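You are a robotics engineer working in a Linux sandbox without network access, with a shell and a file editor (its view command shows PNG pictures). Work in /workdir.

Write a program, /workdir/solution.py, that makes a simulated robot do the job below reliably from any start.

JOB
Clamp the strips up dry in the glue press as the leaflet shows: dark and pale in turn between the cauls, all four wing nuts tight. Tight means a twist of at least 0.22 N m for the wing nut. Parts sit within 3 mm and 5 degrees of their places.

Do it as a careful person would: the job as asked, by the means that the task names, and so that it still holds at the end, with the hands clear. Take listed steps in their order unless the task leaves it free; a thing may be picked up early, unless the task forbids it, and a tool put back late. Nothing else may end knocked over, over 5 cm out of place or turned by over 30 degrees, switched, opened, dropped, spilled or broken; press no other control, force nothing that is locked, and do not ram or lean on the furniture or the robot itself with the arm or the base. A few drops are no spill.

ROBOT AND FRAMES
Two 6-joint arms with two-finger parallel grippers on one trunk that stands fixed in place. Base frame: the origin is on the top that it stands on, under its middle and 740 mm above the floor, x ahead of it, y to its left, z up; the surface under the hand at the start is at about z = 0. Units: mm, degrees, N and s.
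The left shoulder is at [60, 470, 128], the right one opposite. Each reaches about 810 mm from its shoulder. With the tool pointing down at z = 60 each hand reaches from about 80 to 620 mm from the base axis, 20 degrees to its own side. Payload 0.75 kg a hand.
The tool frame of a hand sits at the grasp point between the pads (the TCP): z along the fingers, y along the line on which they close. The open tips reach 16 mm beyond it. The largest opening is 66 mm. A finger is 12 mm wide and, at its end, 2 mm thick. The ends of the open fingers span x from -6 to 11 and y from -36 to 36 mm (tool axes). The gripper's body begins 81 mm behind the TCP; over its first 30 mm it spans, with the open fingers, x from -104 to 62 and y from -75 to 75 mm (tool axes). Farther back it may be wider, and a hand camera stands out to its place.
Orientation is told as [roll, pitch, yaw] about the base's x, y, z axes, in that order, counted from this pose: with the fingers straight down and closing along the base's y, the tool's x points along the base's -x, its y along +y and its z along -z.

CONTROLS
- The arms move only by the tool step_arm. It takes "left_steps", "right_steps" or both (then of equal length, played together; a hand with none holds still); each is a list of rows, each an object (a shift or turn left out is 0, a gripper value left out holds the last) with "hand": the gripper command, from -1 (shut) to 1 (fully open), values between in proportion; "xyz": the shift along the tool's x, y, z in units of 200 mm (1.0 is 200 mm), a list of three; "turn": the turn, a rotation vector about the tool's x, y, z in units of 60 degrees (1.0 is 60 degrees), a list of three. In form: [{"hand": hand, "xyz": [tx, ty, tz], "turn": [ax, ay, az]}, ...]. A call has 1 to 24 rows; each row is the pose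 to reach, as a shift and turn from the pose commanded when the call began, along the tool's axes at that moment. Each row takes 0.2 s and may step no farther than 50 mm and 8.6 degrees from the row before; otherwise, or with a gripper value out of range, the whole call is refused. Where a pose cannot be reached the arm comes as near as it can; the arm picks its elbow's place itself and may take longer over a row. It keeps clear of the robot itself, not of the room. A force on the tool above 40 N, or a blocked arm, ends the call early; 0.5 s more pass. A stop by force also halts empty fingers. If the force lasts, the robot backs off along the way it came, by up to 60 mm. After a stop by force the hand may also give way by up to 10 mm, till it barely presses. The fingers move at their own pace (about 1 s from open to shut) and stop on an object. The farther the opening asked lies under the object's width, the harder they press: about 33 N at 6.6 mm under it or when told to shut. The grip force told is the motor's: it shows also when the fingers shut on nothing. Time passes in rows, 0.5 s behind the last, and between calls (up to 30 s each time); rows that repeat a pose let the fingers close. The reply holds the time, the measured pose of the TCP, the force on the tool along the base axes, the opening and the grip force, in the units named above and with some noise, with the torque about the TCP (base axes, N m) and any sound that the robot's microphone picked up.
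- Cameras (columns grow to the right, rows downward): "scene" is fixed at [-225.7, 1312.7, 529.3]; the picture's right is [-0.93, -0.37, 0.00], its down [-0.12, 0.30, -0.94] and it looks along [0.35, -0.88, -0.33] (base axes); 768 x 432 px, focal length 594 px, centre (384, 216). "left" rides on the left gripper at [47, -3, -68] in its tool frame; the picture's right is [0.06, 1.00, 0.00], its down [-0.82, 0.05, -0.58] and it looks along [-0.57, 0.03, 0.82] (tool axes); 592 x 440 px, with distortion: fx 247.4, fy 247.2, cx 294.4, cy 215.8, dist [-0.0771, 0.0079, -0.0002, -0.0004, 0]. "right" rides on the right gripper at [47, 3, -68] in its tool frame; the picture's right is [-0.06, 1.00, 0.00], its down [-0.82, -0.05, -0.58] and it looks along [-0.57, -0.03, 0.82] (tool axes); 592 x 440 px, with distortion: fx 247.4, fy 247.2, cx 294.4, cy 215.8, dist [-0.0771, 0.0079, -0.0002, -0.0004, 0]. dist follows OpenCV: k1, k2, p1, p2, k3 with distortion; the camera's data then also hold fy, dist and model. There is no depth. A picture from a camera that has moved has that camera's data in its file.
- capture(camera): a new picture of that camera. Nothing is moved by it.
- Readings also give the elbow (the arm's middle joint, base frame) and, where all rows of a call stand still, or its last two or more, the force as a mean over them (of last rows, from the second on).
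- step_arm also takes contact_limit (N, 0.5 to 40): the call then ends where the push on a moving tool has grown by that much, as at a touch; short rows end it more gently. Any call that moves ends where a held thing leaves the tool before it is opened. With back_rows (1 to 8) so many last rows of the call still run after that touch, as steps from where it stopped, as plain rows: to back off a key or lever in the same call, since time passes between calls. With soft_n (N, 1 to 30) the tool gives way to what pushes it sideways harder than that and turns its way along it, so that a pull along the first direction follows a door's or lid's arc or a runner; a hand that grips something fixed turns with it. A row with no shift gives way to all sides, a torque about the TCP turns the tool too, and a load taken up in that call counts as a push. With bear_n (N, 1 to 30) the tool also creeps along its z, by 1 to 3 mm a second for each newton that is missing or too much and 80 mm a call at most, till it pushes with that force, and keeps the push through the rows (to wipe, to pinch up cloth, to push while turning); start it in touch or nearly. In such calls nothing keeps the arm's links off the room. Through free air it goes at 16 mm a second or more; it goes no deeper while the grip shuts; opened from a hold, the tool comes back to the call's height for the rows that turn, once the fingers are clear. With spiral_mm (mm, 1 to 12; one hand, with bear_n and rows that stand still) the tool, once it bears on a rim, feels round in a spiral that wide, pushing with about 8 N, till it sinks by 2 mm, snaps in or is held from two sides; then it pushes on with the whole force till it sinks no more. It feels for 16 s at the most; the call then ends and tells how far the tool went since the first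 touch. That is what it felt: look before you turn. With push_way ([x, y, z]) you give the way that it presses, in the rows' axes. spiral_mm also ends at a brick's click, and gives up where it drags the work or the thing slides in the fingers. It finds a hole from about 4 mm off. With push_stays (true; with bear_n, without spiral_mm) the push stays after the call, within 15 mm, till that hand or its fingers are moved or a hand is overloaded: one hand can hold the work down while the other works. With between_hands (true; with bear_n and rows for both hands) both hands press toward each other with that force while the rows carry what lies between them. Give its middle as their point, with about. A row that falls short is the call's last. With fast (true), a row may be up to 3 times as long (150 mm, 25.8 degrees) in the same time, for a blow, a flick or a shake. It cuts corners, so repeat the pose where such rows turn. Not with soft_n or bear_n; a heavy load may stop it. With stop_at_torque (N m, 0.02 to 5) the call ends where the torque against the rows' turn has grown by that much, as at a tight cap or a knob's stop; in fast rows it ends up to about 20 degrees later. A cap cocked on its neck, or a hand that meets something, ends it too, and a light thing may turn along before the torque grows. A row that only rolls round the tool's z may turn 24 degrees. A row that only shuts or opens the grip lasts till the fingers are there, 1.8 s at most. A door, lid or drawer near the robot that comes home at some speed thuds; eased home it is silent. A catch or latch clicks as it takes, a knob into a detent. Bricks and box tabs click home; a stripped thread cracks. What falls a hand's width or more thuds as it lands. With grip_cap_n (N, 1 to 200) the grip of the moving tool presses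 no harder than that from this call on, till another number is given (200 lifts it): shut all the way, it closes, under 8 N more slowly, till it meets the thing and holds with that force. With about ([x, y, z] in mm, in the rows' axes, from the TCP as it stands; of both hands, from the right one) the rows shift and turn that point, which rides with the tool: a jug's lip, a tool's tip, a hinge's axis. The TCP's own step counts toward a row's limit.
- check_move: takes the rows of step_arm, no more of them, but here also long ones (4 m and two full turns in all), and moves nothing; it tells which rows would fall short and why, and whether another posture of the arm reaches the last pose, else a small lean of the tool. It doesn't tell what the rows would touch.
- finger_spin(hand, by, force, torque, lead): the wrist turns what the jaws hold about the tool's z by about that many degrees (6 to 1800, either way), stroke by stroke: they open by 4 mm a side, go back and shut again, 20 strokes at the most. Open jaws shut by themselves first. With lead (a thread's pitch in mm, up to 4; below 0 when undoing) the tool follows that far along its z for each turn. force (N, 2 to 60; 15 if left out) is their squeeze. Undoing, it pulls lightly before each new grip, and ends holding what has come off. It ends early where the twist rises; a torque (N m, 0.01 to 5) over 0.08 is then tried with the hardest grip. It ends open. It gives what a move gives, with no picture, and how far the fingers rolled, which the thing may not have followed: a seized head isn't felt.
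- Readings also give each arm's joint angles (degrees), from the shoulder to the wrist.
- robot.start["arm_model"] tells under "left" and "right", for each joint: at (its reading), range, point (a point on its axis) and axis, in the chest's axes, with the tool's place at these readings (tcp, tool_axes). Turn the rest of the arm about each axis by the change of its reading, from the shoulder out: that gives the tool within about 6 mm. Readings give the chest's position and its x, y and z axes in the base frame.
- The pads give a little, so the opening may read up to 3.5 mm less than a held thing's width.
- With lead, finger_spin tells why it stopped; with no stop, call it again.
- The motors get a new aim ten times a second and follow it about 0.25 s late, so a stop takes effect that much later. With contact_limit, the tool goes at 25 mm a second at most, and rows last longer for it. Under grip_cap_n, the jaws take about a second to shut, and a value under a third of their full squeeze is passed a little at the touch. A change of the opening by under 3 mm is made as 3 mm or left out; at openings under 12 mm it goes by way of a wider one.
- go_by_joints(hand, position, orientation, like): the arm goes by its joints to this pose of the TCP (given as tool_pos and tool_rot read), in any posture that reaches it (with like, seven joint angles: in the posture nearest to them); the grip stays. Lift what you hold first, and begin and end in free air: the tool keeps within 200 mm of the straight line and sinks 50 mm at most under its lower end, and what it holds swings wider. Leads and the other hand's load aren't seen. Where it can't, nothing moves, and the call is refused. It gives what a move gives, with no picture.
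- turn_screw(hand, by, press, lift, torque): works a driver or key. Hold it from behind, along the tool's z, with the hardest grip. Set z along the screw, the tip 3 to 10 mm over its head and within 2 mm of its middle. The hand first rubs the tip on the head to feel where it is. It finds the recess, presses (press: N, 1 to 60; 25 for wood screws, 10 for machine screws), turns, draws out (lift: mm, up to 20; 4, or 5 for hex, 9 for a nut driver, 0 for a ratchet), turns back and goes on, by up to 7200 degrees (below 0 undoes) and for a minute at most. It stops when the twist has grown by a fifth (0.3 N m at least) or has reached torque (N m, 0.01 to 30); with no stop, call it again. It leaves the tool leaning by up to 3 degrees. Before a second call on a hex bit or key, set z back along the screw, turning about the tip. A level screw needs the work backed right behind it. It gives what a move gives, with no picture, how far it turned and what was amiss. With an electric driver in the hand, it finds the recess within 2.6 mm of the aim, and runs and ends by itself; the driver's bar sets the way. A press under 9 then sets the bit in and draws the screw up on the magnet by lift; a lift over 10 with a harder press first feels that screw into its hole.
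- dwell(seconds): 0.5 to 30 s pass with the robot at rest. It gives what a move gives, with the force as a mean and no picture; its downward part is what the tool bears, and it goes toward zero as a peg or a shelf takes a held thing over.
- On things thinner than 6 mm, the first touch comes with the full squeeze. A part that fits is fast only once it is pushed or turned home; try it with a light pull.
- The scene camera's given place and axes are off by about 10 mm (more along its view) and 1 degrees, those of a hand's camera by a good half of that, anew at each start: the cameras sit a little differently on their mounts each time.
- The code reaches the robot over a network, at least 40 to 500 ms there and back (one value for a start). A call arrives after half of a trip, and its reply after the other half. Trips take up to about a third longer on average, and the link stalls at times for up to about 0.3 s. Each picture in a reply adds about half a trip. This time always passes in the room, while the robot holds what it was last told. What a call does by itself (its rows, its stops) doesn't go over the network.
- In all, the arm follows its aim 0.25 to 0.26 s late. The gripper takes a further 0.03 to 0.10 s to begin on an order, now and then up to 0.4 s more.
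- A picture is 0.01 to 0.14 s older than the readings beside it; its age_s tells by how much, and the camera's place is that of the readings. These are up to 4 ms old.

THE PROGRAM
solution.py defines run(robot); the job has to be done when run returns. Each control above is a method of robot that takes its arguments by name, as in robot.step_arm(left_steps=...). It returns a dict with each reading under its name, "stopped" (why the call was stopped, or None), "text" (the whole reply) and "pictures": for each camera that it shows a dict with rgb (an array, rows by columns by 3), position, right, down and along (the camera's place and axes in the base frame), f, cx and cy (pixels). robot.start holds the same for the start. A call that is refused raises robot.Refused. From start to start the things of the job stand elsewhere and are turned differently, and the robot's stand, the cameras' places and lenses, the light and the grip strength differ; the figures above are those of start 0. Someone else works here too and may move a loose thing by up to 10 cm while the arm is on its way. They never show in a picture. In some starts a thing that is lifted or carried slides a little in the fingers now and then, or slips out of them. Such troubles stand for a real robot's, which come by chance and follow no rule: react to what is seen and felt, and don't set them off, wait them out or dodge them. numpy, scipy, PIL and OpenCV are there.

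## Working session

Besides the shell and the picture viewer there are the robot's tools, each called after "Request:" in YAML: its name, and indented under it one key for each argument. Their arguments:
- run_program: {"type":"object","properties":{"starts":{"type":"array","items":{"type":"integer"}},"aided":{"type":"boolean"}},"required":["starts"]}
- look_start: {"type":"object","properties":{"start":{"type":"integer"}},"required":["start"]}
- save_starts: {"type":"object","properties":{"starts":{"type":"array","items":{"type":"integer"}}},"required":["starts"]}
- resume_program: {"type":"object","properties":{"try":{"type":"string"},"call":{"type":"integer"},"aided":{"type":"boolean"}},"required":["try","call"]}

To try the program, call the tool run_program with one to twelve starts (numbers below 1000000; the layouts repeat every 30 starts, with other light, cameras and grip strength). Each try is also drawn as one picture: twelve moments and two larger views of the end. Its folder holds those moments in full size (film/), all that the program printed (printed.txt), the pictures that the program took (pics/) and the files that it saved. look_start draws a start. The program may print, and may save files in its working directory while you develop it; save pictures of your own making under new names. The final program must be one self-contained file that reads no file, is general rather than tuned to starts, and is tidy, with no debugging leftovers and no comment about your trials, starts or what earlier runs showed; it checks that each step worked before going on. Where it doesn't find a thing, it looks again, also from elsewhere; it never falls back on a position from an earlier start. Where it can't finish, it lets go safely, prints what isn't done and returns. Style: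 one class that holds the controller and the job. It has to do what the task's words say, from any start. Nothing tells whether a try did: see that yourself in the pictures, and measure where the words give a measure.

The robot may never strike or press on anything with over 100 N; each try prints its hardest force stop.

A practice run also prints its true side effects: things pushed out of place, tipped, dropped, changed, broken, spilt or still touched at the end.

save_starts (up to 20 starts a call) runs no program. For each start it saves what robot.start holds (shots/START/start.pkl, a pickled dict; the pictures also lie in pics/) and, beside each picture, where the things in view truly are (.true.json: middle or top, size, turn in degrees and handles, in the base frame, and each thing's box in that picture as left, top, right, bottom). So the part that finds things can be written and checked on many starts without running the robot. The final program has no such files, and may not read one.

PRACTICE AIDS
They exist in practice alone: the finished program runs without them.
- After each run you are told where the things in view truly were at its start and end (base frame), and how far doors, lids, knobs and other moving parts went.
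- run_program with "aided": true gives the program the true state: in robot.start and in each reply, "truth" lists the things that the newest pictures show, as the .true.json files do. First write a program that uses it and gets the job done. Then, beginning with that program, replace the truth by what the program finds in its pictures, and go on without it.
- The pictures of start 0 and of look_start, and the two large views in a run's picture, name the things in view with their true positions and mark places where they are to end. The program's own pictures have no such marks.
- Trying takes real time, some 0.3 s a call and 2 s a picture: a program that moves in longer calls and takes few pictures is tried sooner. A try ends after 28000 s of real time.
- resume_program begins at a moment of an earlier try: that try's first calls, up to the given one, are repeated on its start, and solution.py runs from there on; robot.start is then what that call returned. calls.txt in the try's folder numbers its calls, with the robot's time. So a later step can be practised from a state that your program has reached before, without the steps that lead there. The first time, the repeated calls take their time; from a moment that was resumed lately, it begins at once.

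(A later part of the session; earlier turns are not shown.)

Request:
run_program:
  starts: [0]
  aided: true

```text
start 0: the program ran to its end; ended at 21 s after 18 calls; force stops 0; side effects: none; picture: runs/003_start0/film.png
truly, at the start (base frame, mm): green caul middle [263.0, 175.0, 6.0], turned 1.0 degrees; dark strip middle [328.0, 257.0, 5.0], turned 3.0 degrees; pale strip middle [304.0, -261.0, 5.0], turned 4.0 degrees; dark strip middle [298.0, 332.0, 5.0], turned 5.0 degrees; pale strip middle [288.0, -334.0, 5.0], turned 0.0 degrees; dark strip middle [359.0, 498.0, 5.0], turned -117.0 degrees; pale strip middle [293.0, -448.0, 5.0], turned -152.0 degrees; green caul middle [216.0, -178.0, 6.0], turned 4.0 degrees; cross batten middle [338.0, 69.0, 8.0], turned -83.0 degrees; cross batten middle [326.0, -71.0, 8.0], turned -87.0 degrees; guide pin middle [452.0, 140.0, 54.0], turned -89.0 degrees; guide pin middle [455.0, -140.0, 54.0], turned -89.0 degrees; wide washer middle [425.0, 93.0, 28.0], turned -89.0 degrees; wide washer middle [426.0, 31.0, 28.0], turned -89.0 degrees; wide washer middle [426.0, -31.0, 28.0], turned -89.0 degrees; wide washer middle [427.0, -93.0, 28.0], turned -89.0 degrees
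truly, at the end (base frame, mm): green caul middle [263.0, 175.0, 6.0], turned 1.0 degrees; dark strip middle [328.0, 257.0, 5.0], turned 3.0 degrees; pale strip middle [304.0, -261.0, 5.0], turned 4.0 degrees; dark strip middle [298.0, 332.0, 5.0], turned 5.0 degrees; pale strip middle [288.0, -334.0, 5.0], turned 0.0 degrees; dark strip middle [359.0, 498.0, 5.0], turned -117.0 degrees; pale strip middle [293.0, -448.0, 5.0], turned -152.0 degrees; green caul middle [216.0, -178.0, 6.0], turned 4.0 degrees; cross batten middle [338.0, 69.0, 8.0], turned -83.0 degrees; cross batten middle [326.0, -71.0, 8.0], turned -87.0 degrees; guide pin middle [452.0, 140.0, 54.0], turned -89.0 degrees; guide pin middle [455.0, -140.0, 54.0], turned -89.0 degrees; wide washer middle [425.0, 93.0, 28.0], turned -89.0 degrees; wide washer middle [426.0, 31.0, 28.0], turned -89.0 degrees; wide washer middle [426.0, -31.0, 28.0], turned -89.0 degrees; wide washer middle [427.0, -93.0, 28.0], turned -89.0 degrees
idth: 66.0
left_grasp_force: 0.1
left_joint angles: [45.6, 23.4, 0.0, 63.2, 2.1, 96.4, 45.1]
left_elbow: [182.0, 346.0, 380.0]
right_tool_pos: [301.4, -299.0, 248.0]
right_tool_rot: [0.3, 0.2, 0.0]
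right_wrist_force: [3.2, 3.1, 1.0]
right_mean force: [3.07, 3.46, 1.78]
right_ft_torque: [-0.04, 0.05, -0.11]
right_width: 66.0
right_grasp_force: 0.1
right_joint angles: [35.1, -12.0, 0.0, 99.4, 0.4, 92.6, 35.1]
right_elbow: [57.0, -472.0, 434.0]
left joints allow a turn about the tool's z of: [220.0, -130.0]
chest position: [-0.2, -0.1, 128.0]
chest axes: [[1.0, 0.0, 0.0], [0.0, 1.0, 0.0], [0.0, 0.0, 1.0]]
GO left [200.   0. 200.] [0, 15, 0] 0.44798803329467773 []
t: 16.9
left_tool_pos: [182.1, 76.2, 210.6]
left_tool_rot: [0.6, 17.5, -0.1]
left_wrist_force: [5.9, -10.3, 2.4]
left_mean force: [5.15, -10.6, 3.0]
left_ft_torque: [0.16, -0.05, -0.11]
left_width: 66.0
left_grasp_force: 0.1
left_joint angles: [65.3, 15.1, 0.0, 75.1, 15.8, 97.6, 66.1]
left_elbow: [116.9, 346.9, 402.0]
right_tool_pos: [301.3, -299.2, 247.9]
right_tool_rot: [0.3, 0.2, 0.0]
right_wrist_force: [3.1, 3.9, 1.3]
right_mean force: [3.31, 2.79, 1.49]
right_ft_torque: [0.0, 0.04, -0.09]
right_width: 66.0
right_grasp_force: 0.0
right_joint angles: [35.1, -12.0, 0.0, 99.4, 0.4, 92.6, 35.1]
right_elbow: [55.9, -471.9, 434.0]
left joints allow a turn about the tool's z of: [240.0, -100.0]
chest position: [-0.2, -0.1, 128.0]
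chest axes: [[1.0, 0.0, 0.0], [0.0, 1.0, 0.0], [0.0, 0.0, 1.0]]
CAP left 0.48914313316345215 taken ['stopped', 'text', 'taken', 'truth', 'pictures']
GO left [200.   0. 200.] [0, 15, 0] 0.7260777950286865 []
t: 20.4
left_tool_pos: [181.7, 76.9, 210.6]
left_tool_rot: [0.8, 17.5, 0.3]
left_wrist_force: [2.8, -4.5, 0.9]
left_mean force: [2.99, -5.69, 1.02]
left_ft_torque: [-0.06, -0.01, -0.05]
left_width: 0.0
left_grasp_force: 23.8
left_joint angles: [65.3, 15.1, 0.0, 75.1, 15.8, 97.7, 66.4]
left_elbow: [116.9, 346.9, 402.0]
right_tool_pos: [300.9, -299.4, 247.8]
right_tool_rot: [0.3, 0.2, 0.0]
right_wrist_force: [1.7, 2.7, 1.8]
right_mean force: [2.85, 2.71, 1.29]
right_ft_torque: [-0.01, 0.01, -0.11]
right_width: 66.0
right_grasp_force: 0.0
right_joint angles: [35.1, -12.1, 0.0, 99.4, 0.4, 92.6, 35.1]
right_elbow: [56.1, -473.0, 434.0]
left joints allow a turn about the tool's z of: [240.0, -100.0]
chest position: [-0.2, -0.1, 128.0]
chest axes: [[1.0, 0.0, 0.0], [0.0, 1.0, 0.0], [0.0, 0.0, 1.0]]
CAP left 0.4851067066192627 taken ['stopped', 'text', 'taken', 'truth', 'pictures']
```

```bash
cd /workdir/runs/003_start0; ls -R . | head -60; cat calls.txt | cut -c1-200; grep -E "^(GO|CAP|left_tool|left_wrist_f|/)" printed.txt | cut -c1-300; head -c 600 printed.txt
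```

```text
.:
calls.txt
film
film.png
log.pkl
pics
printed.txt
solution.py

./film:
00_0s.png
01_0s.png
02_6s.png
03_6s.png
04_6s.png
05_11s.png
06_11s.png
07_17s.png
08_17s.png
09_17s.png
10_21s.png
11_21s.png

./pics:
000_left.json
000_left.png
000_right.json
000_right.png
000_scene.json
000_scene.png
003_left.json
003_left.png
006_left.json
006_left.png
008_left.json
008_left.png
010_left.json
010_left.png
013_left.json
013_left.png
015_left.json
015_left.png
019_left.json
019_left.png
021_left.json
021_left.png
1 2.0 s step_arm
2 3.9 s step_arm
3 4.1 s capture
4 6.0 s step_arm
5 6.1 s capture
6 7.4 s step_arm
7 7.5 s capture
8 9.2 s step_arm
9 9.3 s capture
10 11.1 s step_arm
11 11.2 s capture
12 12.7 s step_arm
13 12.8 s capture
14 14.7 s step_arm
15 16.9 s step_arm
16 17.1 s capture
17 20.4 s step_arm
18 20.5 s capture
/workdir/runs/003_start0 ['Refused', 'start']
GO right [ 300. -300.  250.] [0, 0, 0] 0.4283132553100586 []
left_tool_pos: [302.7, 183.2, 273.8]
left_tool_rot: [0.9, 0.8, -0.1]
left_wrist_force: [-2.1, 1.2, -1.2]
GO left [400.   0. 230.] [0, -15, 0] 0.5116305351257324 []
left_tool_pos: [385.9, 31.6, 236.3]
left_tool_rot: [0.3, -11.8, 0.3]
left_wrist_force: [-4.2, 4.8, -1.4]
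CAP left 0.5539674758911133 taken ['stopped', 'text', 'taken', 'truth', 'pictures']
GO left [450.  50. 200.] [0, -20, 0] 0.4238932132720947 []
left_tool_pos: [432.4, 78.4, 195.4]
left_tool_rot: [0.6, -16.7, 0.1]
left_wrist_force: [11.3, -14.0, 4.7]
CAP left 0.5040247440338135 taken ['stopped', 'text', 'taken', 'truth', 'pictures']
GO left [450. -50. 200.] [0, -20, 0] 0.30011701583862305 []
left_tool_pos: [432.2, 27.4, 203.3]
left_tool_rot: [0.2, -17.2, 0.2]
left_wrist_force: [-5.8, 8.3, -2.7]
CAP left 0.3930215835571289 taken ['stopped', 'text', 'taken', 'truth', 'pictures']
GO left [420. -50. 130.] [0, -10, 0] 0.35040855407714844 []
left_tool_pos: [399.8, 26.8, 124.8]
left_tool_rot: [1.4, -6.8, -0.4]
left_wrist_force: [11.1, -16.7, 3.1]
CAP left 0.37994956970214844 taken ['stopped', 'text', 'taken', 'truth', 'pictures']
GO left [420.  50. 130.] [0, -10, 0] 0.41799116134643555 []
left_tool_pos: [397.9, 125.5, 128.6]
left_tool_rot: [0.7, -6.8, 0.0]
left_wrist_force: [8.4, -9.8, 0.9]
CAP left 0.47165846824645996 taken ['stopped', 'text', 'taken', 'truth', 'pictures']
GO left [400.  60.  70.] [0, 0, 0] 0.3266909122467041 []
left_tool_pos: [375.6, 134.0, 80.4]
left_tool_rot: [-0.5, 2.2, -0.2]
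left_wrist_force: [1.5, -1.1, 4.5]
CAP left 0.40302324295043945 taken ['stopped', 'text', 'taken', 'truth', 'pictures']
GO left [400.  60. 200.] [0, 0, 0] 0.3887159824371338 []
left_tool_pos: [378.9, 134.5, 198.2]
left_tool_rot: [0.6, 3.5, -0.6]
left_wrist_force: [-4.3, 2.5, -4.8]
GO left [200.   0. 200.] [0, 15, 0] 0.44798803329467773 []
left_tool_pos: [182.1, 76.2, 210.6]
left_tool_rot: [0.6, 17.5, -0.1]
left_wrist_force: [5.9, -10.3, 2.4]
CAP left 0.48914313316345215 taken ['stopped', 'text', 'taken', 'truth', 'pictures']
GO left [200.   0. 200.] [0, 15, 0] 0.7260777950286865 []
left_tool_pos: [181.7, 76.9, 210.6]
left_tool_rot: [0.8, 17.5, 0.3]
left_wrist_force: [2.8, -4.5, 0.9]
CAP left 0.4851067066192627 taken ['stopped', 'text', 'taken', 'truth', 'pictures']
/workdir/runs/003_start0 ['Refused', 'start']
[{'name': 'green caul', 'centre': [263.0, 175.0, 6.0], 'size': [210.0, 44.0, 12.0], 'yaw': 1.0, 'tilt': 0, 'foot_top_z': [0.0, 12.0]}, {'name': 'dark strip', 'centre': [328.0, 257.0, 5.0], 'size': [210.0, 44.0, 10.0], 'yaw': 3.0, 'tilt': 0, 'foot_top_z': [0.0, 10.0]}, {'name': 'pale strip', 'centre': [304.0, -261.0, 5.0], 'size': [210.0, 44.0, 10.0], 'yaw': 4.0, 'tilt': 0, 'foot_top_z': [0.0, 10.0]}, {'name': 'dark strip', 'centre': [298.0, 332.0, 5.0], 'size': [210.0, 44.0, 10.0], 'yaw': 5.0, 'tilt': 0, 'foot_top_z': [0.0, 10.0]}, {'name': 'pale s
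```

```bash
cd /workdir/runs/003_start0; grep -vE "^(right_|chest|left_(wr|mean|ft|gra|elb|wid))" printed.txt | cut -c1-400 | sed -n 3,60p; mkdir -p /workdir/v; python3 -c "
import cv2,numpy as np
for n in ('006','010','013','015','019','021'):
    im=cv2.imread(f'pics/{n}_left.png')[::-1,::-1]
    cv2.imwrite(f'/workdir/v/a{n}.png',cv2.resize(im,None,fx=2.5,fy=2.5,interpolation=cv2.INTER_CUBIC))
"
```

```text
GO right [ 300. -300.  250.] [0, 0, 0] 0.4283132553100586 []
t: 2.0
left_tool_pos: [302.7, 183.2, 273.8]
left_tool_rot: [0.9, 0.8, -0.1]
left_joint angles: [49.8, 4.7, 0.0, 75.4, 0.0, 101.0, 49.6]
right joints allow a turn about the tool's z of: [140.0, -210.0]
GO left [400.   0. 230.] [0, -15, 0] 0.5116305351257324 []
t: 3.9
left_tool_pos: [385.9, 31.6, 236.3]
left_tool_rot: [0.3, -11.8, 0.3]
left_joint angles: [57.0, 47.2, 0.0, 14.2, -10.9, 112.1, 52.6]
left hand out of reach, approached as far as the arm can: row 6 (row 6: the arm is stretched; short by 6.0 mm and 0.0 degrees)
left joints allow a turn about the tool's z of: [220.0, -120.0]
CAP left 0.5539674758911133 taken ['stopped', 'text', 'taken', 'truth', 'pictures']
GO left [450.  50. 200.] [0, -20, 0] 0.4238932132720947 []
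t: 6.0
left_tool_pos: [432.4, 78.4, 195.4]
left_tool_rot: [0.6, -16.7, 0.1]
left_joint angles: [51.3, 31.2, 0.0, 52.6, -13.4, 86.3, 51.2]
left joints allow a turn about the tool's z of: [220.0, -120.0]
CAP left 0.5040247440338135 taken ['stopped', 'text', 'taken', 'truth', 'pictures']
GO left [450. -50. 200.] [0, -20, 0] 0.30011701583862305 []
t: 7.4
left_tool_pos: [432.2, 27.4, 203.3]
left_tool_rot: [0.2, -17.2, 0.2]
left_joint angles: [54.8, 49.5, 0.0, 17.7, -14.4, 102.6, 50.5]
left hand out of reach, approached as far as the arm can: row 2 (row 2: the arm is stretched; short by 12.0 mm and 0.0 degrees)
left joints allow a turn about the tool's z of: [220.0, -120.0]
CAP left 0.3930215835571289 taken ['stopped', 'text', 'taken', 'truth', 'pictures']
GO left [420. -50. 130.] [0, -10, 0] 0.35040855407714844 []
t: 9.2
left_tool_pos: [399.8, 26.8, 124.8]
left_tool_rot: [1.4, -6.8, -0.4]
left_joint angles: [54.8, 43.3, 0.0, 43.4, -6.3, 90.5, 54.2]
left joints allow a turn about the tool's z of: [230.0, -120.0]
CAP left 0.37994956970214844 taken ['stopped', 'text', 'taken', 'truth', 'pictures']
GO left [420.  50. 130.] [0, -10, 0] 0.41799116134643555 []
t: 11.1
left_tool_pos: [397.9, 125.5, 128.6]
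left_tool_rot: [0.7, -6.8, 0.0]
left_joint angles: [47.8, 23.2, 0.0, 77.0, -5.6, 75.8, 49.0]
left joints allow a turn about the tool's z of: [220.0, -120.0]
CAP left 0.47165846824645996 taken ['stopped', 'text', 'taken', 'truth', 'pictures']
GO left [400.  60.  70.] [0, 0, 0] 0.3266909122467041 []
t: 12.7
left_tool_pos: [375.6, 134.0, 80.4]
left_tool_rot: [-0.5, 2.2, -0.2]
left_joint angles: [45.9, 24.9, 0.0, 83.5, 2.1, 72.8, 45.1]
left joints allow a turn about the tool's z of: [220.0, -130.0]
CAP left 0.40302324295043945 taken ['stopped', 'text', 'taken', 'truth', 'pictures']
GO left [400.  60. 200.] [0, 0, 0] 0.3887159824371338 []
t: 14.7
left_tool_pos: [378.9, 134.5, 198.2]
left_tool_rot: [0.6, 3.5, -0.6]
left_joint angles: [45.6, 23.4, 0.0, 63.2, 2.1, 96.4, 45.1]
left joints allow a turn about the tool's z of: [220.0, -130.0]
GO left [200.   0. 200.] [0, 15, 0] 0.44798803329467773 []
t: 16.9
```

View /workdir/v/a010.png

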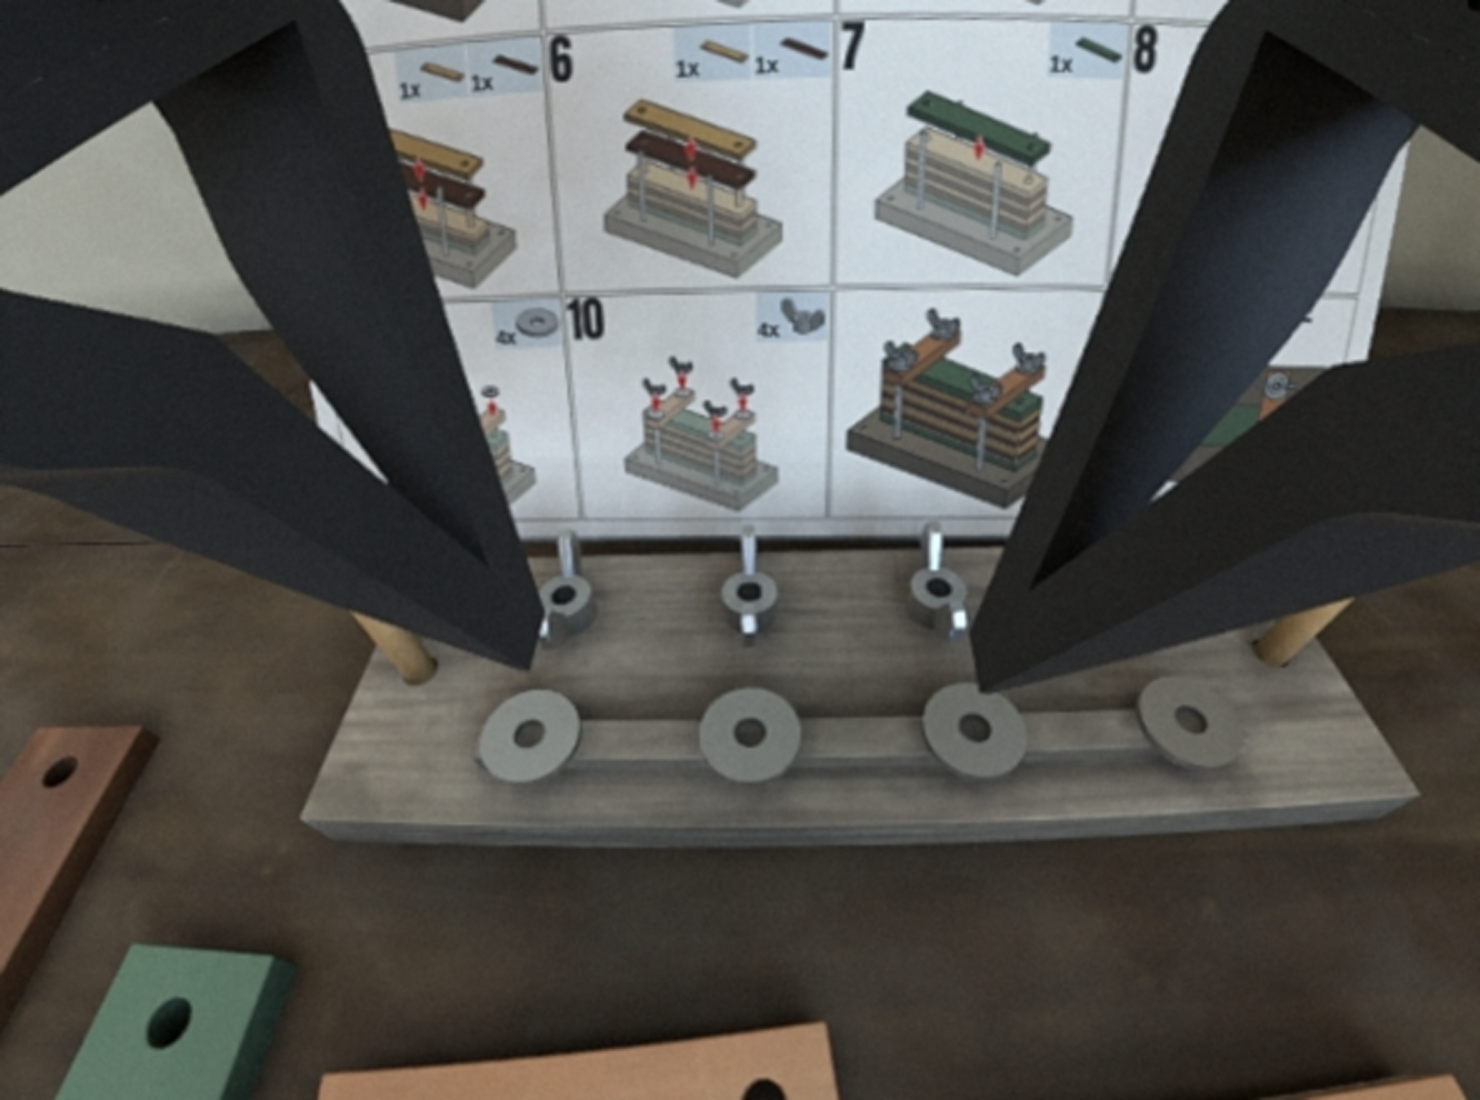

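View /workdir/v/a006.png

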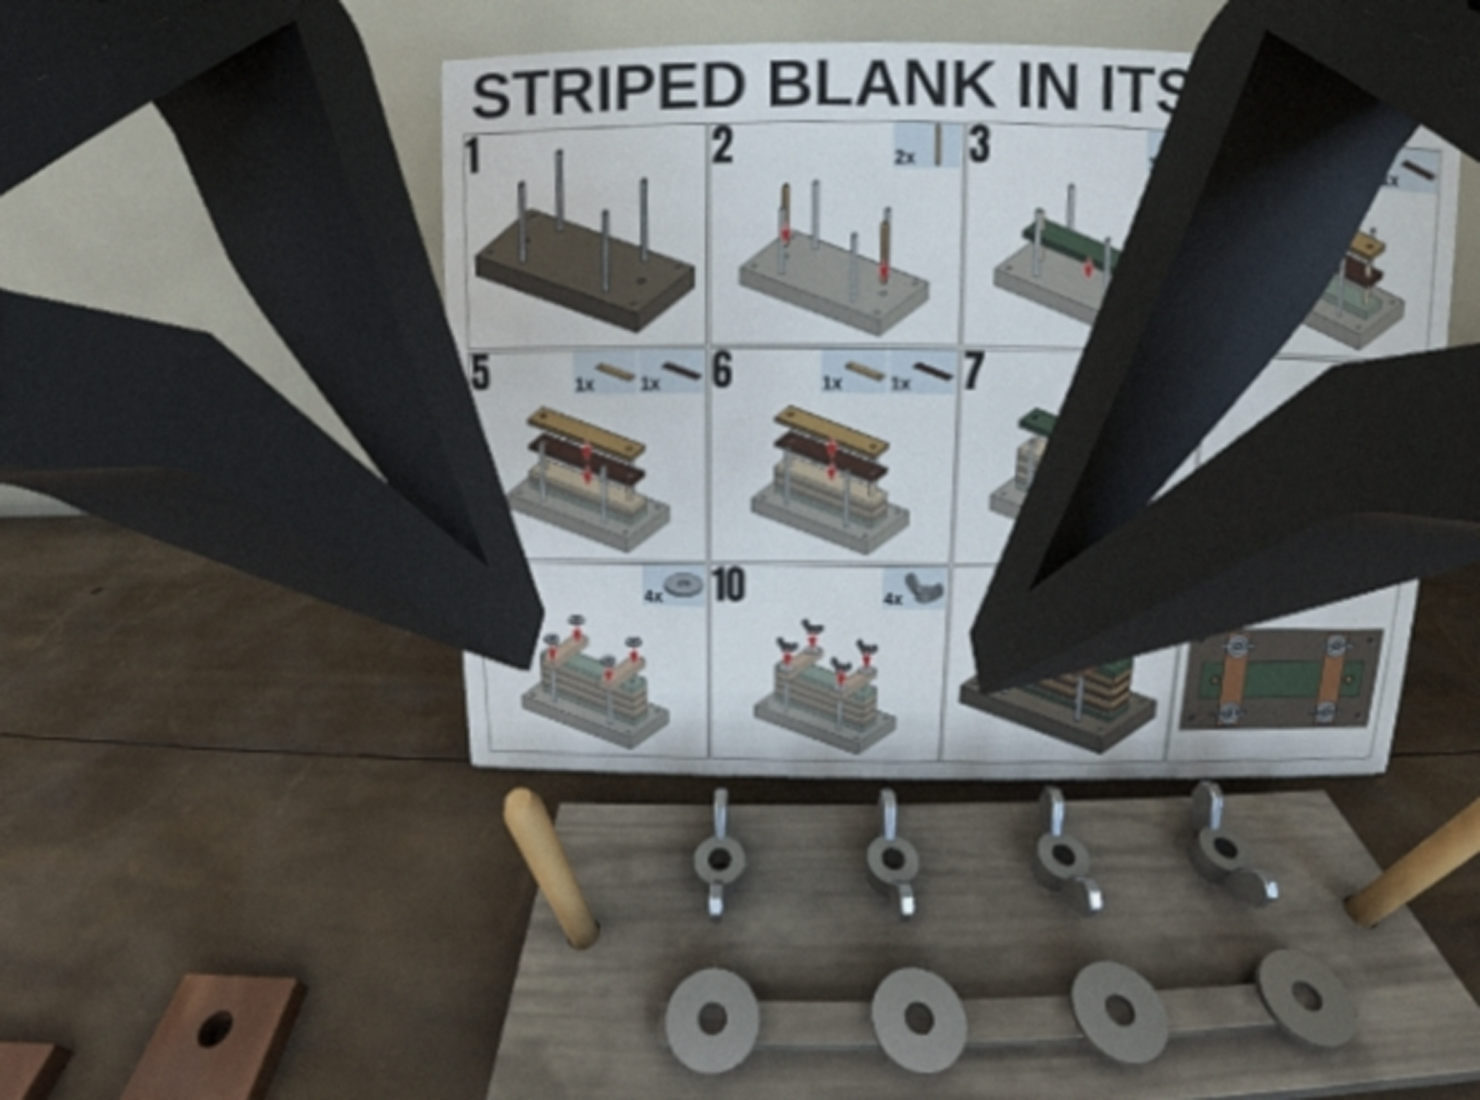

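View /workdir/v/a021.png

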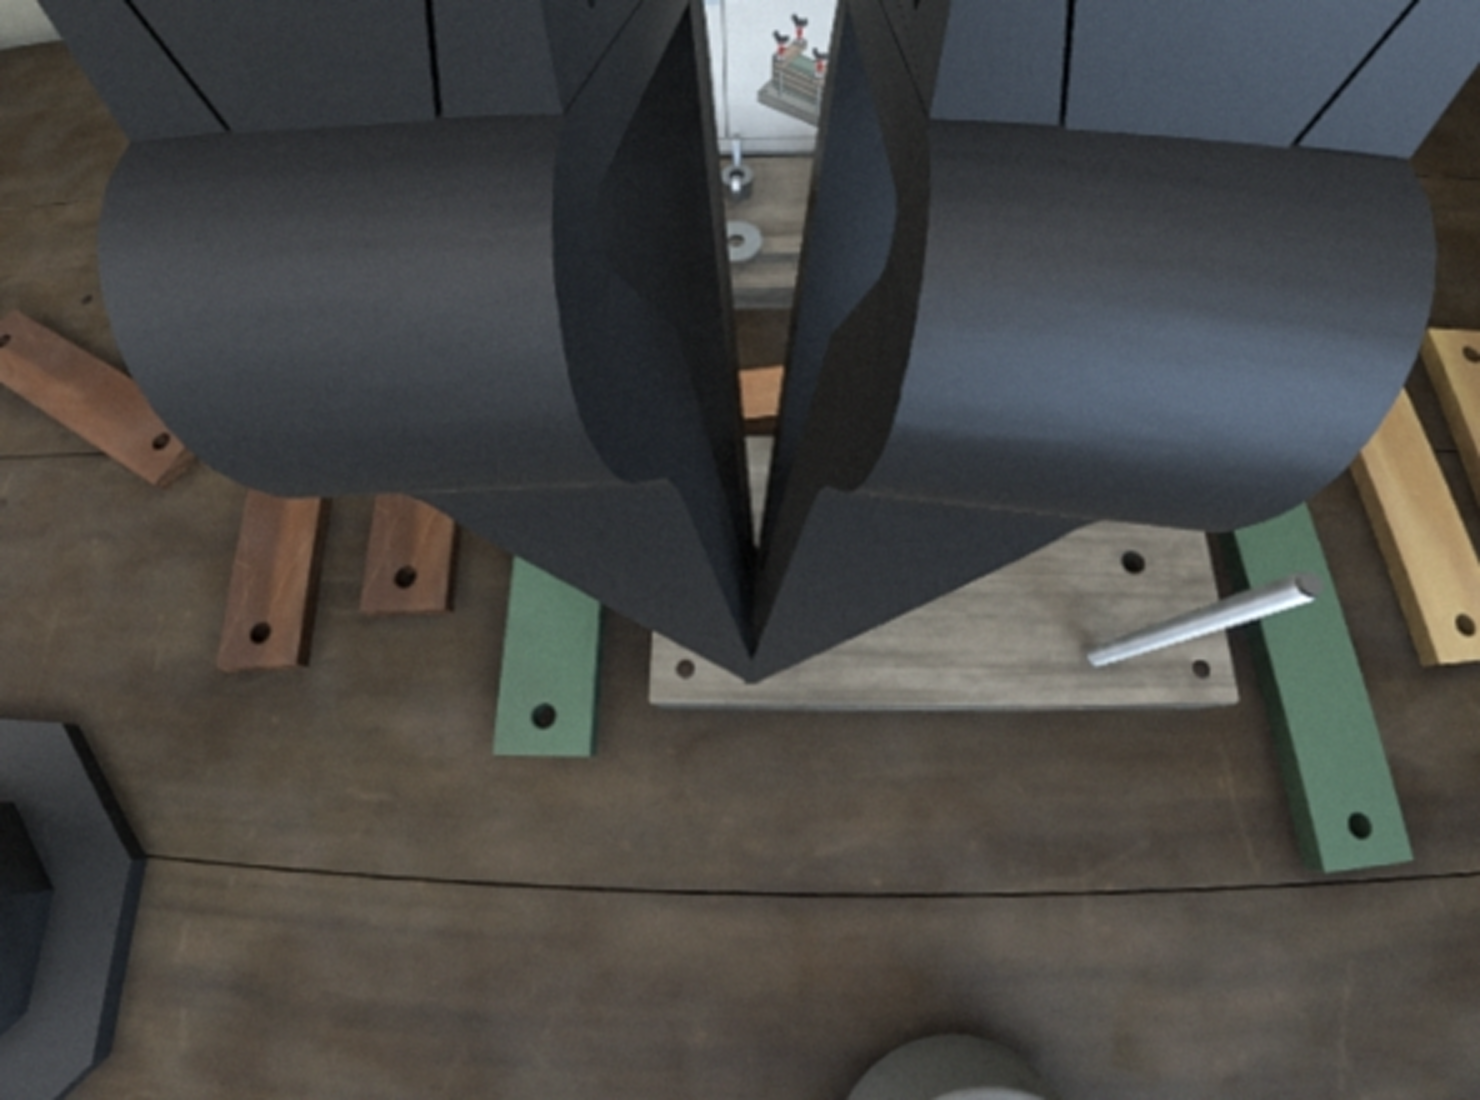

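View /workdir/v/a015.png

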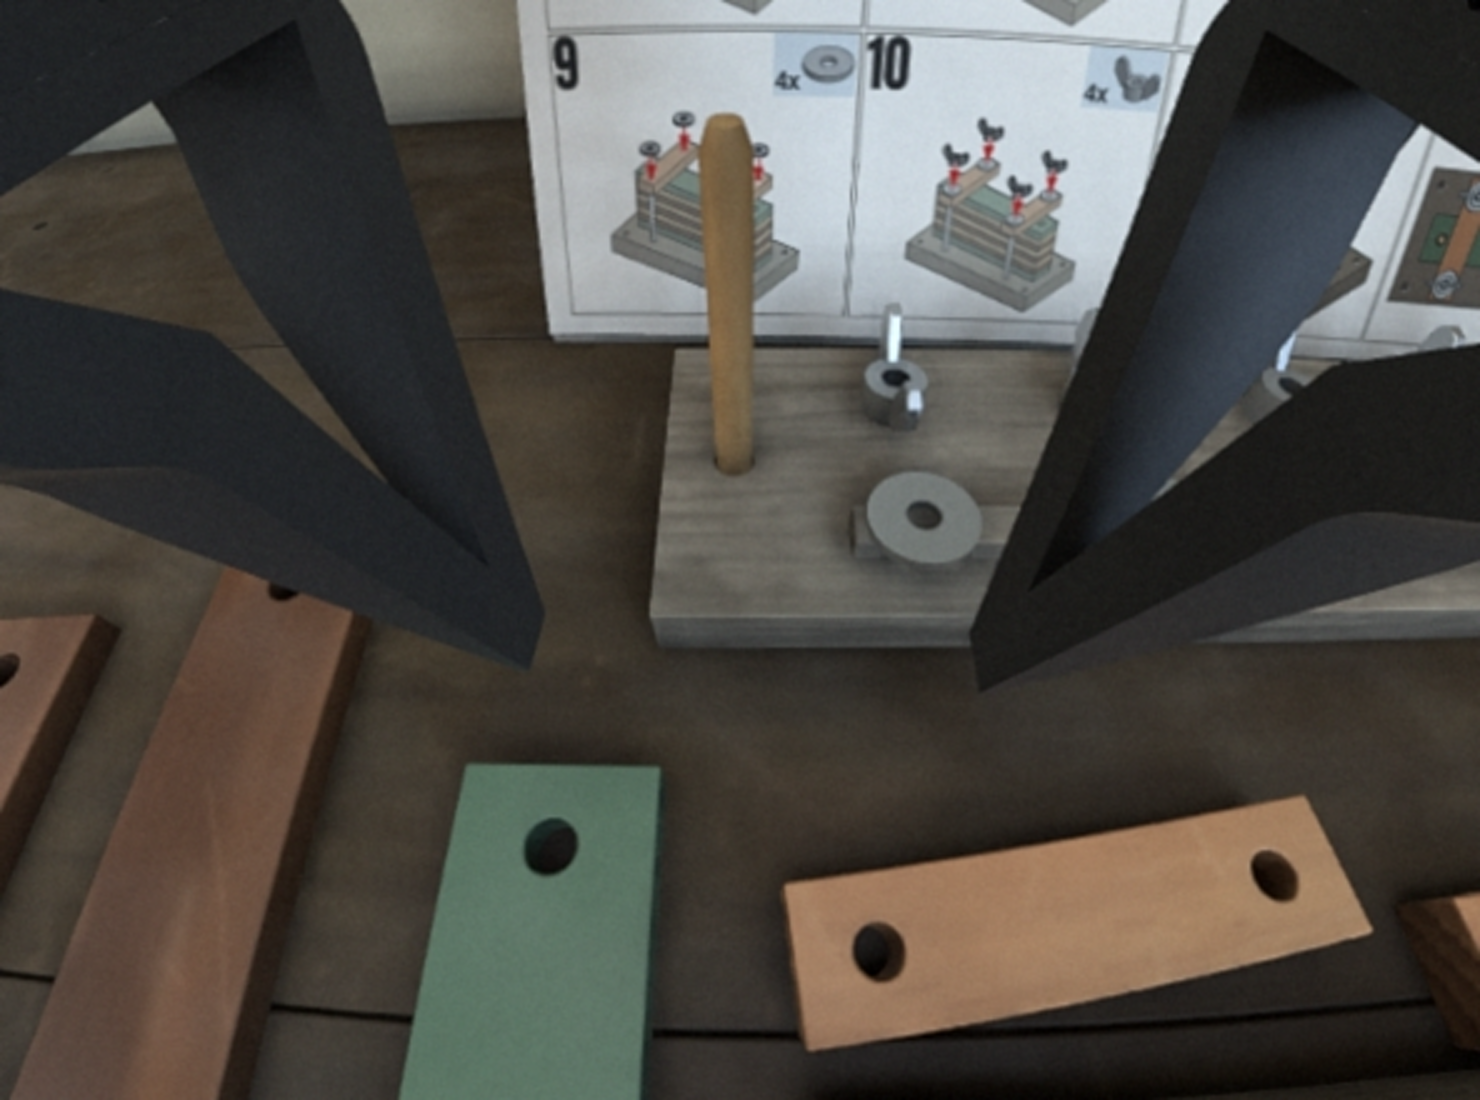

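```bash
mkdir -p /workdir/dev; cd /workdir
cat > dev/kin.py <<'E'
import numpy as np
from scipy.spatial.transform import Rotation as Rot
R0=np.diag([-1.,1,-1])
def rpy2R(r): return Rot.from_euler('xyz',r,degrees=True).as_matrix()@R0
def R2rpy(R): return Rot.from_matrix(R@R0).as_euler('xyz',degrees=True)
def rx(a):c,s=np.cos(a),np.sin(a);return np.array([[1,0,0],[0,c,-s],[0,s,c]])
def ry(a):c,s=np.cos(a),np.sin(a);return np.array([[c,0,s],[0,1,0],[-s,0,c]])
def rz(a):c,s=np.cos(a),np.sin(a);return np.array([[c,-s,0],[s,c,0],[0,0,1]])
def T(R=None,p=None):
    M=np.eye(4)
    if R is not None:M[:3,:3]=R
    if p is not None:M[:3,3]=p
    return M
SG={'left':-1,'right':1}
TOOL=np.array([[0,0,1.],[0,1,0],[-1,0,0]])
def chain(h,q):
    s=SG[h];a=np.radians(q)
    F=[T(rz(s*a[0]),[60,-s*470,128])]
    F.append(F[-1]@T(ry(a[1])))
    F.append(F[-1]@T(ry(a[2]-np.pi/2),[60,0,300]))
    F.append(F[-1]@T(rx(s*a[3]),[300,0,0]))
    F.append(F[-1]@T(ry(a[4])))
    F.append(F[-1]@T(rx(s*a[5])))
    F.append(F[-1]@T(TOOL,[200,0,0]))
    return F
def fk(h,q): return chain(h,q)[-1]
def jac(h,q):
    F=chain(h,q);s=SG[h];p=F[-1][:3,3];J=np.zeros((6,6))
    for i,(k,g) in enumerate([(2,s),(1,1),(1,1),(0,s),(1,1),(0,s)]):
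        ax=F[i][:3,k]*g;J[:3,i]=np.cross(ax,p-F[i][:3,3]);J[3:,i]=ax
    return J
L1=np.hypot(60,300);A1=np.arctan2(60,300)
def ik(h,M):
    s=SG[h];w=M[:3,3]-200*M[:3,2]-[60,-s*470,128]
    az=np.arctan2(w[1],w[0]);r=np.hypot(w[0],w[1]);d=np.hypot(r,w[2])
    c=(d*d-L1*L1-300**2)/(2*L1*300)
    if abs(c)>1:return None
    b=np.arccos(c);up=np.arctan2(r,w[2])-np.arctan2(300*np.sin(b),L1+300*np.cos(b))
    q2=up-A1;q3=b+A1
    W=(rz(az)@ry(q2+q3-np.pi/2)).T@M[:3,:3]@TOOL.T
    q5=np.arccos(np.clip(W[0,0],-1,1));q4=np.arctan2(W[1,0],-W[2,0]);q6=np.arctan2(W[0,1],W[0,2])
    return np.degrees([s*az,q2,q3,s*q4,q5,s*q6])
def read(rep,h): return T(rpy2R(rep[h+'_tool_rot']),rep[h+'_tool_pos'])
def joints(rep,h): return np.array(rep[h+'_joint angles'])[[0,1,3,4,5,6]]
def pose(p,yaw=0,pitch=0,roll=0): return T(rpy2R([roll,pitch,yaw]),p)
def ok(h,M,m=14):
    q=ik(h,M)
    return q is not None and q[2]>11.3+m and abs(q[5])<172 and q[4]<123 and -100<q[1]<68 and q[2]<170
E
cd dev; python3 - <<'E'
from kin import *
import pickle
np.set_printoptions(precision=2,suppress=True,linewidth=150)
L=pickle.load(open('../runs/003_start0/log.pkl','rb'))
for r in L:
    if 'left_tool_pos' in r:
        for h in('left','right'):
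            M=read(r,h);q=joints(r,h);F=fk(h,q)
            print(h,F[:3,3]-M[:3,3],Rot.from_matrix(F[:3,:3]@M[:3,:3].T).as_rotvec(degrees=True),ik(h,M)-q)
for s in range(20):
    d=pickle.load(open(f'../shots/{s}/start.pkl','rb'))
    o=[]
    for h in('left','right'):
        c=d['pictures'][h];M=read(d,h)
        o+=[np.round(np.linalg.inv(M)@np.r_[c['position'],1],1)[:3],np.round(M[:3,:3].T@c['along'],3),np.round(M[:3,:3].T@c['right'],3)]
    print(s,*o,c['f'],c['cx'],c['cy'],c['dist'][:2],c['rgb'].shape,d['pictures']['scene']['position'],d['chest position'])
E
```

```text
left [ 0.04 -0.44 -0.11] [-0.06 -0.09 -0.09] [-0.05  0.   -0.02  0.03  0.12  0.05]
right [ 0.13  0.08 -0.64] [-0.06  0.07  0.01] [-0.   -0.08 -0.04  0.    0.03  0.01]
left [ 0.49  0.14 -0.66] [ 0.06  0.01 -0.04] [ 0.05  0.13 -0.39 -0.    0.22  0.05]
right [ 0.46 -0.26 -0.02] [ 0.   -0.01 -0.09] [ 0.09 -0.04  0.03  0.    0.01  0.  ]
left [ 0.56  0.04 -1.09] [0.1  0.07 0.02] [ 0.05 -0.18  0.1   0.   -0.04  0.04]
right [ 0.58 -0.15 -0.44] [ 0.   -0.01  0.01] [ 0.09 -0.06 -0.02  0.    0.09  0.1 ]
left [-0.11 -0.66 -1.02] [ 0.06  0.13 -0.11] [-0.02 -0.59  0.98 -0.06 -0.48  0.18]
right [ 0.58  0.24 -0.34] [0.08 0.05 0.02] [ 0.09 -0.11  0.04 -0.1   0.08  0.11]
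left [ 0.14 -0.62 -0.9 ] [ 0.01  0.05 -0.07] [-0.01 -0.22  0.24 -0.04 -0.05  0.07]
right [ 0.21  0.35 -0.56] [0.03 0.13 0.02] [ 0.03 -0.12  0.02 -0.1   0.02  0.05]
left [ 0.36 -0.38 -0.22] [-0.05  0.05 -0.03] [ 0.03 -0.11  0.13 -0.08 -0.01  0.08]
right [ 0.14  0.33 -0.04] [0.08 0.05 0.02] [ 0.03 -0.05  0.04 -0.1   0.02  0.04]
left [ 0.36 -0.11 -0.08] [-0.05  0.07  0.03] [ 0.06 -0.07  0.1  -0.08 -0.04  0.05]
right [0.14 0.43 0.06] [ 0.08 -0.05  0.02] [-0.03 -0.01  0.02 -0.04  0.08 -0.01]
left [-0.01 -0.54 -0.5 ] [ 0.04  0.1  -0.06] [-0.03 -0.17  0.16 -0.04 -0.1   0.02]
right [-0.02  0.35 -0.47] [0.03 0.03 0.02] [-0.03 -0.04 -0.05 -0.04  0.08 -0.01]
left [-0.25 -0.3  -0.3 ] [-0.04  0.07 -0.03] [-0.01 -0.03 -0.02 -0.08  0.06  0.04]
right [ 0.08  0.55 -0.37] [0.03 0.03 0.02] [-0.05 -0.07  0.   -0.04  0.06 -0.03]
left [ 0.02 -0.68 -0.25] [-0.06  0.11 -0.11] [ 0.01 -0.15  0.14 -0.11 -0.02  0.12]
right [0.3  0.63 0.25] [ 0.08 -0.05  0.02] [-0.04 -0.06  0.1  -0.04  0.04 -0.02]
0 [ 47.2  -2.6 -68.2] [-0.57  0.04  0.82] [0.06 1.   0.  ] [ 47.7   2.9 -68.2] [-0.57 -0.04  0.82] [-0.06  1.   -0.  ] 247.4 294.4 215.8 [-0.08  0.01] (440, 592, 3) [-225.7 1312.7  529.3] [-0.2, -0.1, 128.0]
1 [ 46.5  -2.8 -68.6] [-0.57  0.03  0.82] [ 0.06  1.   -0.  ] [ 47.    3.3 -68.1] [-0.57 -0.04  0.82] [-0.06  1.    0.  ] 247.4 294.4 215.8 [-0.08  0.01] (440, 592, 3) [ -1.5 909.7 529. ] [-0.1, -0.0, 128.1]
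2 [ 48.5  -2.9 -67.6] [-0.57  0.03  0.82] [0.06 1.   0.  ] [ 46.7   2.8 -68.4] [-0.57 -0.04  0.82] [-0.06  1.    0.  ] 247.4 294.4 215.8 [-0.08  0.01] (440, 592, 3) [-357.8  598.9  607.1] [-0.0, 0.0, 128.2]
3 [ 46.9  -2.9 -68.3] [-0.57  0.04  0.82] [ 0.06  1.   -0.  ] [ 46.4   3.  -68.1] [-0.57 -0.03  0.82] [-0.06  1.   -0.  ] 247.4 294.4 215.8 [-0.08  0.01] (440, 592, 3) [-286.  1264.   550.7] [-0.2, 0.0, 128.0]
4 [ 46.8  -2.6 -68.7] [-0.57  0.04  0.82] [ 0.06  1.   -0.  ] [ 46.9   3.3 -68.5] [-0.57 -0.03  0.82] [-0.06  1.   -0.  ] 247.4 294.4 215.8 [-0.08  0.01] (440, 592, 3) [ -37.  -139.  1176.5] [0.0, 0.0, 128.0]
5 [ 46.9  -2.9 -68.2] [-0.58  0.04  0.82] [0.06 1.   0.  ] [ 46.8   3.  -68.2] [-0.58 -0.03  0.82] [-0.06  1.   -0.  ] 247.4 294.4 215.8 [-0.08  0.01] (440, 592, 3) [   0.5   43.1 1192.4] [-0.1, -0.1, 128.0]
6 [ 47.2  -2.8 -68.3] [-0.57  0.04  0.82] [ 0.06  1.   -0.  ] [ 47.4   3.1 -68. ] [-0.57 -0.03  0.82] [-0.06  1.   -0.  ] 247.4 294.4 215.8 [-0.08  0.01] (440, 592, 3) [-570.1 1437.6  829.4] [0.1, -0.0, 128.1]
7 [ 47.   -2.9 -68.4] [-0.57  0.03  0.82] [0.06 1.   0.  ] [ 46.8   2.9 -68.1] [-0.57 -0.03  0.82] [-0.06  1.    0.  ] 247.4 294.4 215.8 [-0.08  0.01] (440, 592, 3) [-709.5 1878.  1114. ] [-0.0, -0.1, 128.0]
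8 [ 47.   -2.6 -68.6] [-0.57  0.03  0.82] [0.06 1.   0.  ] [ 47.1   3.4 -67.8] [-0.57 -0.04  0.82] [-0.06  1.    0.  ] 247.4 294.4 215.8 [-0.08  0.01] (440, 592, 3) [-90.6 980.3 419.4] [-0.2, 0.0, 127.9]
9 [ 47.1  -3.  -68.3] [-0.57  0.03  0.82] [ 0.06  1.   -0.  ] [ 49.3   3.4 -66.7] [-0.57 -0.04  0.82] [-0.06  1.    0.  ] 247.4 294.4 215.8 [-0.08  0.01] (440, 592, 3) [-373.6  694.5  534. ] [-0.0, 0.1, 128.0]
10 [ 47.2  -3.  -68.5] [-0.57  0.03  0.82] [0.06 1.   0.  ] [ 47.4   2.2 -68.2] [-0.57 -0.04  0.82] [-0.06  1.   -0.  ] 247.4 294.4 215.8 [-0.08  0.01] (440, 592, 3) [-107.7  943.9  494.7] [0.1, 0.1, 128.1]
11 [ 47.1  -2.9 -68.5] [-0.57  0.04  0.82] [ 0.06  1.   -0.  ] [ 46.9   2.7 -68.3] [-0.57 -0.03  0.82] [-0.06  1.   -0.  ] 247.4 294.4 215.8 [-0.08  0.01] (440, 592, 3) [-252.4 1061.4  640.8] [-0.0, 0.2, 128.1]
12 [ 46.9  -2.6 -68.4] [-0.57  0.03  0.82] [0.06 1.   0.  ] [ 47.    3.2 -68.4] [-0.57 -0.04  0.82] [-0.06  1.   -0.  ] 247.4 294.4 215.8 [-0.08  0.01] (440, 592, 3) [ -40.5   16.9 1211.8] [-0.1, -0.1, 128.2]
13 [ 47.3  -2.6 -68.3] [-0.57  0.04  0.82] [ 0.06  1.   -0.  ] [ 47.1   2.3 -68.3] [-0.57 -0.03  0.82] [-0.06  1.   -0.  ] 247.4 294.4 215.8 [-0.08  0.01] (440, 592, 3) [-562.3 1323.7  691.1] [0.0, -0.1, 127.9]
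14 [ 47.1  -2.9 -68.5] [-0.57  0.03  0.82] [ 0.06  1.   -0.  ] [ 47.    2.4 -68.1] [-0.57 -0.03  0.82] [-0.06  1.    0.  ] 247.4 294.4 215.8 [-0.08  0.01] (440, 592, 3) [-258.8 1197.5  600. ] [-0.1, -0.1, 127.8]
15 [ 47.   -2.9 -68.6] [-0.57  0.04  0.82] [ 0.06  1.   -0.  ] [ 46.6   3.  -68.3] [-0.57 -0.03  0.82] [-0.06  1.   -0.  ] 247.4 294.4 215.8 [-0.08  0.01] (440, 592, 3) [-381.4  653.6  489.2] [-0.1, 0.0, 128.0]
16 [ 47.   -2.7 -68.6] [-0.57  0.03  0.82] [0.06 1.   0.  ] [ 46.8   2.4 -68.1] [-0.57 -0.04  0.82] [-0.06  1.    0.  ] 247.4 294.4 215.8 [-0.08  0.01] (440, 592, 3) [ 40.3 884.2 510.2] [0.0, 0.0, 128.1]
17 [ 47.5  -3.3 -68.4] [-0.57  0.04  0.82] [ 0.06  1.   -0.  ] [ 47.1   2.6 -68.2] [-0.57 -0.03  0.82] [-0.06  1.   -0.  ] 247.4 294.4 215.8 [-0.08  0.01] (440, 592, 3) [ -16.7 1103.9  651.7] [-0.1, 0.1, 127.9]
18 [ 47.3  -3.1 -68.3] [-0.57  0.03  0.82] [0.06 1.   0.  ] [ 46.9   2.8 -68.3] [-0.57 -0.04  0.82] [-0.06  1.    0.  ] 247.4 294.4 215.8 [-0.08  0.01] (440, 592, 3) [-463.8  726.9  471.1] [0.0, 0.0, 128.1]
19 [ 47.5  -2.8 -68.5] [-0.57  0.03  0.82] [0.06 1.   0.  ] [ 47.2   2.3 -68.2] [-0.57 -0.04  0.82] [-0.06  1.    0.  ] 247.4 294.4 215.8 [-0.08  0.01] (440, 592, 3) [-374.8  661.8  513. ] [-0.1, -0.0, 128.1]
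```

```bash
cd /workdir; python3 -c "
import pickle,cv2,numpy as np
ims=[]
for s in range(2,14):
    d=pickle.load(open(f'shots/{s}/start.pkl','rb'))
    im=d['pictures']['right' if s%2 else 'left']['rgb'][::-1,::-1,::-1].copy()
    cv2.putText(im,str(s),(10,430),0,1,(0,255,255),2)
    ims.append(cv2.resize(im,None,fx=.8,fy=.8,interpolation=cv2.INTER_AREA))
cv2.imwrite('v/m.png',np.vstack([np.hstack(ims[i:i+4]) for i in (0,4,8)]))
"
```

```text
(no output)
```

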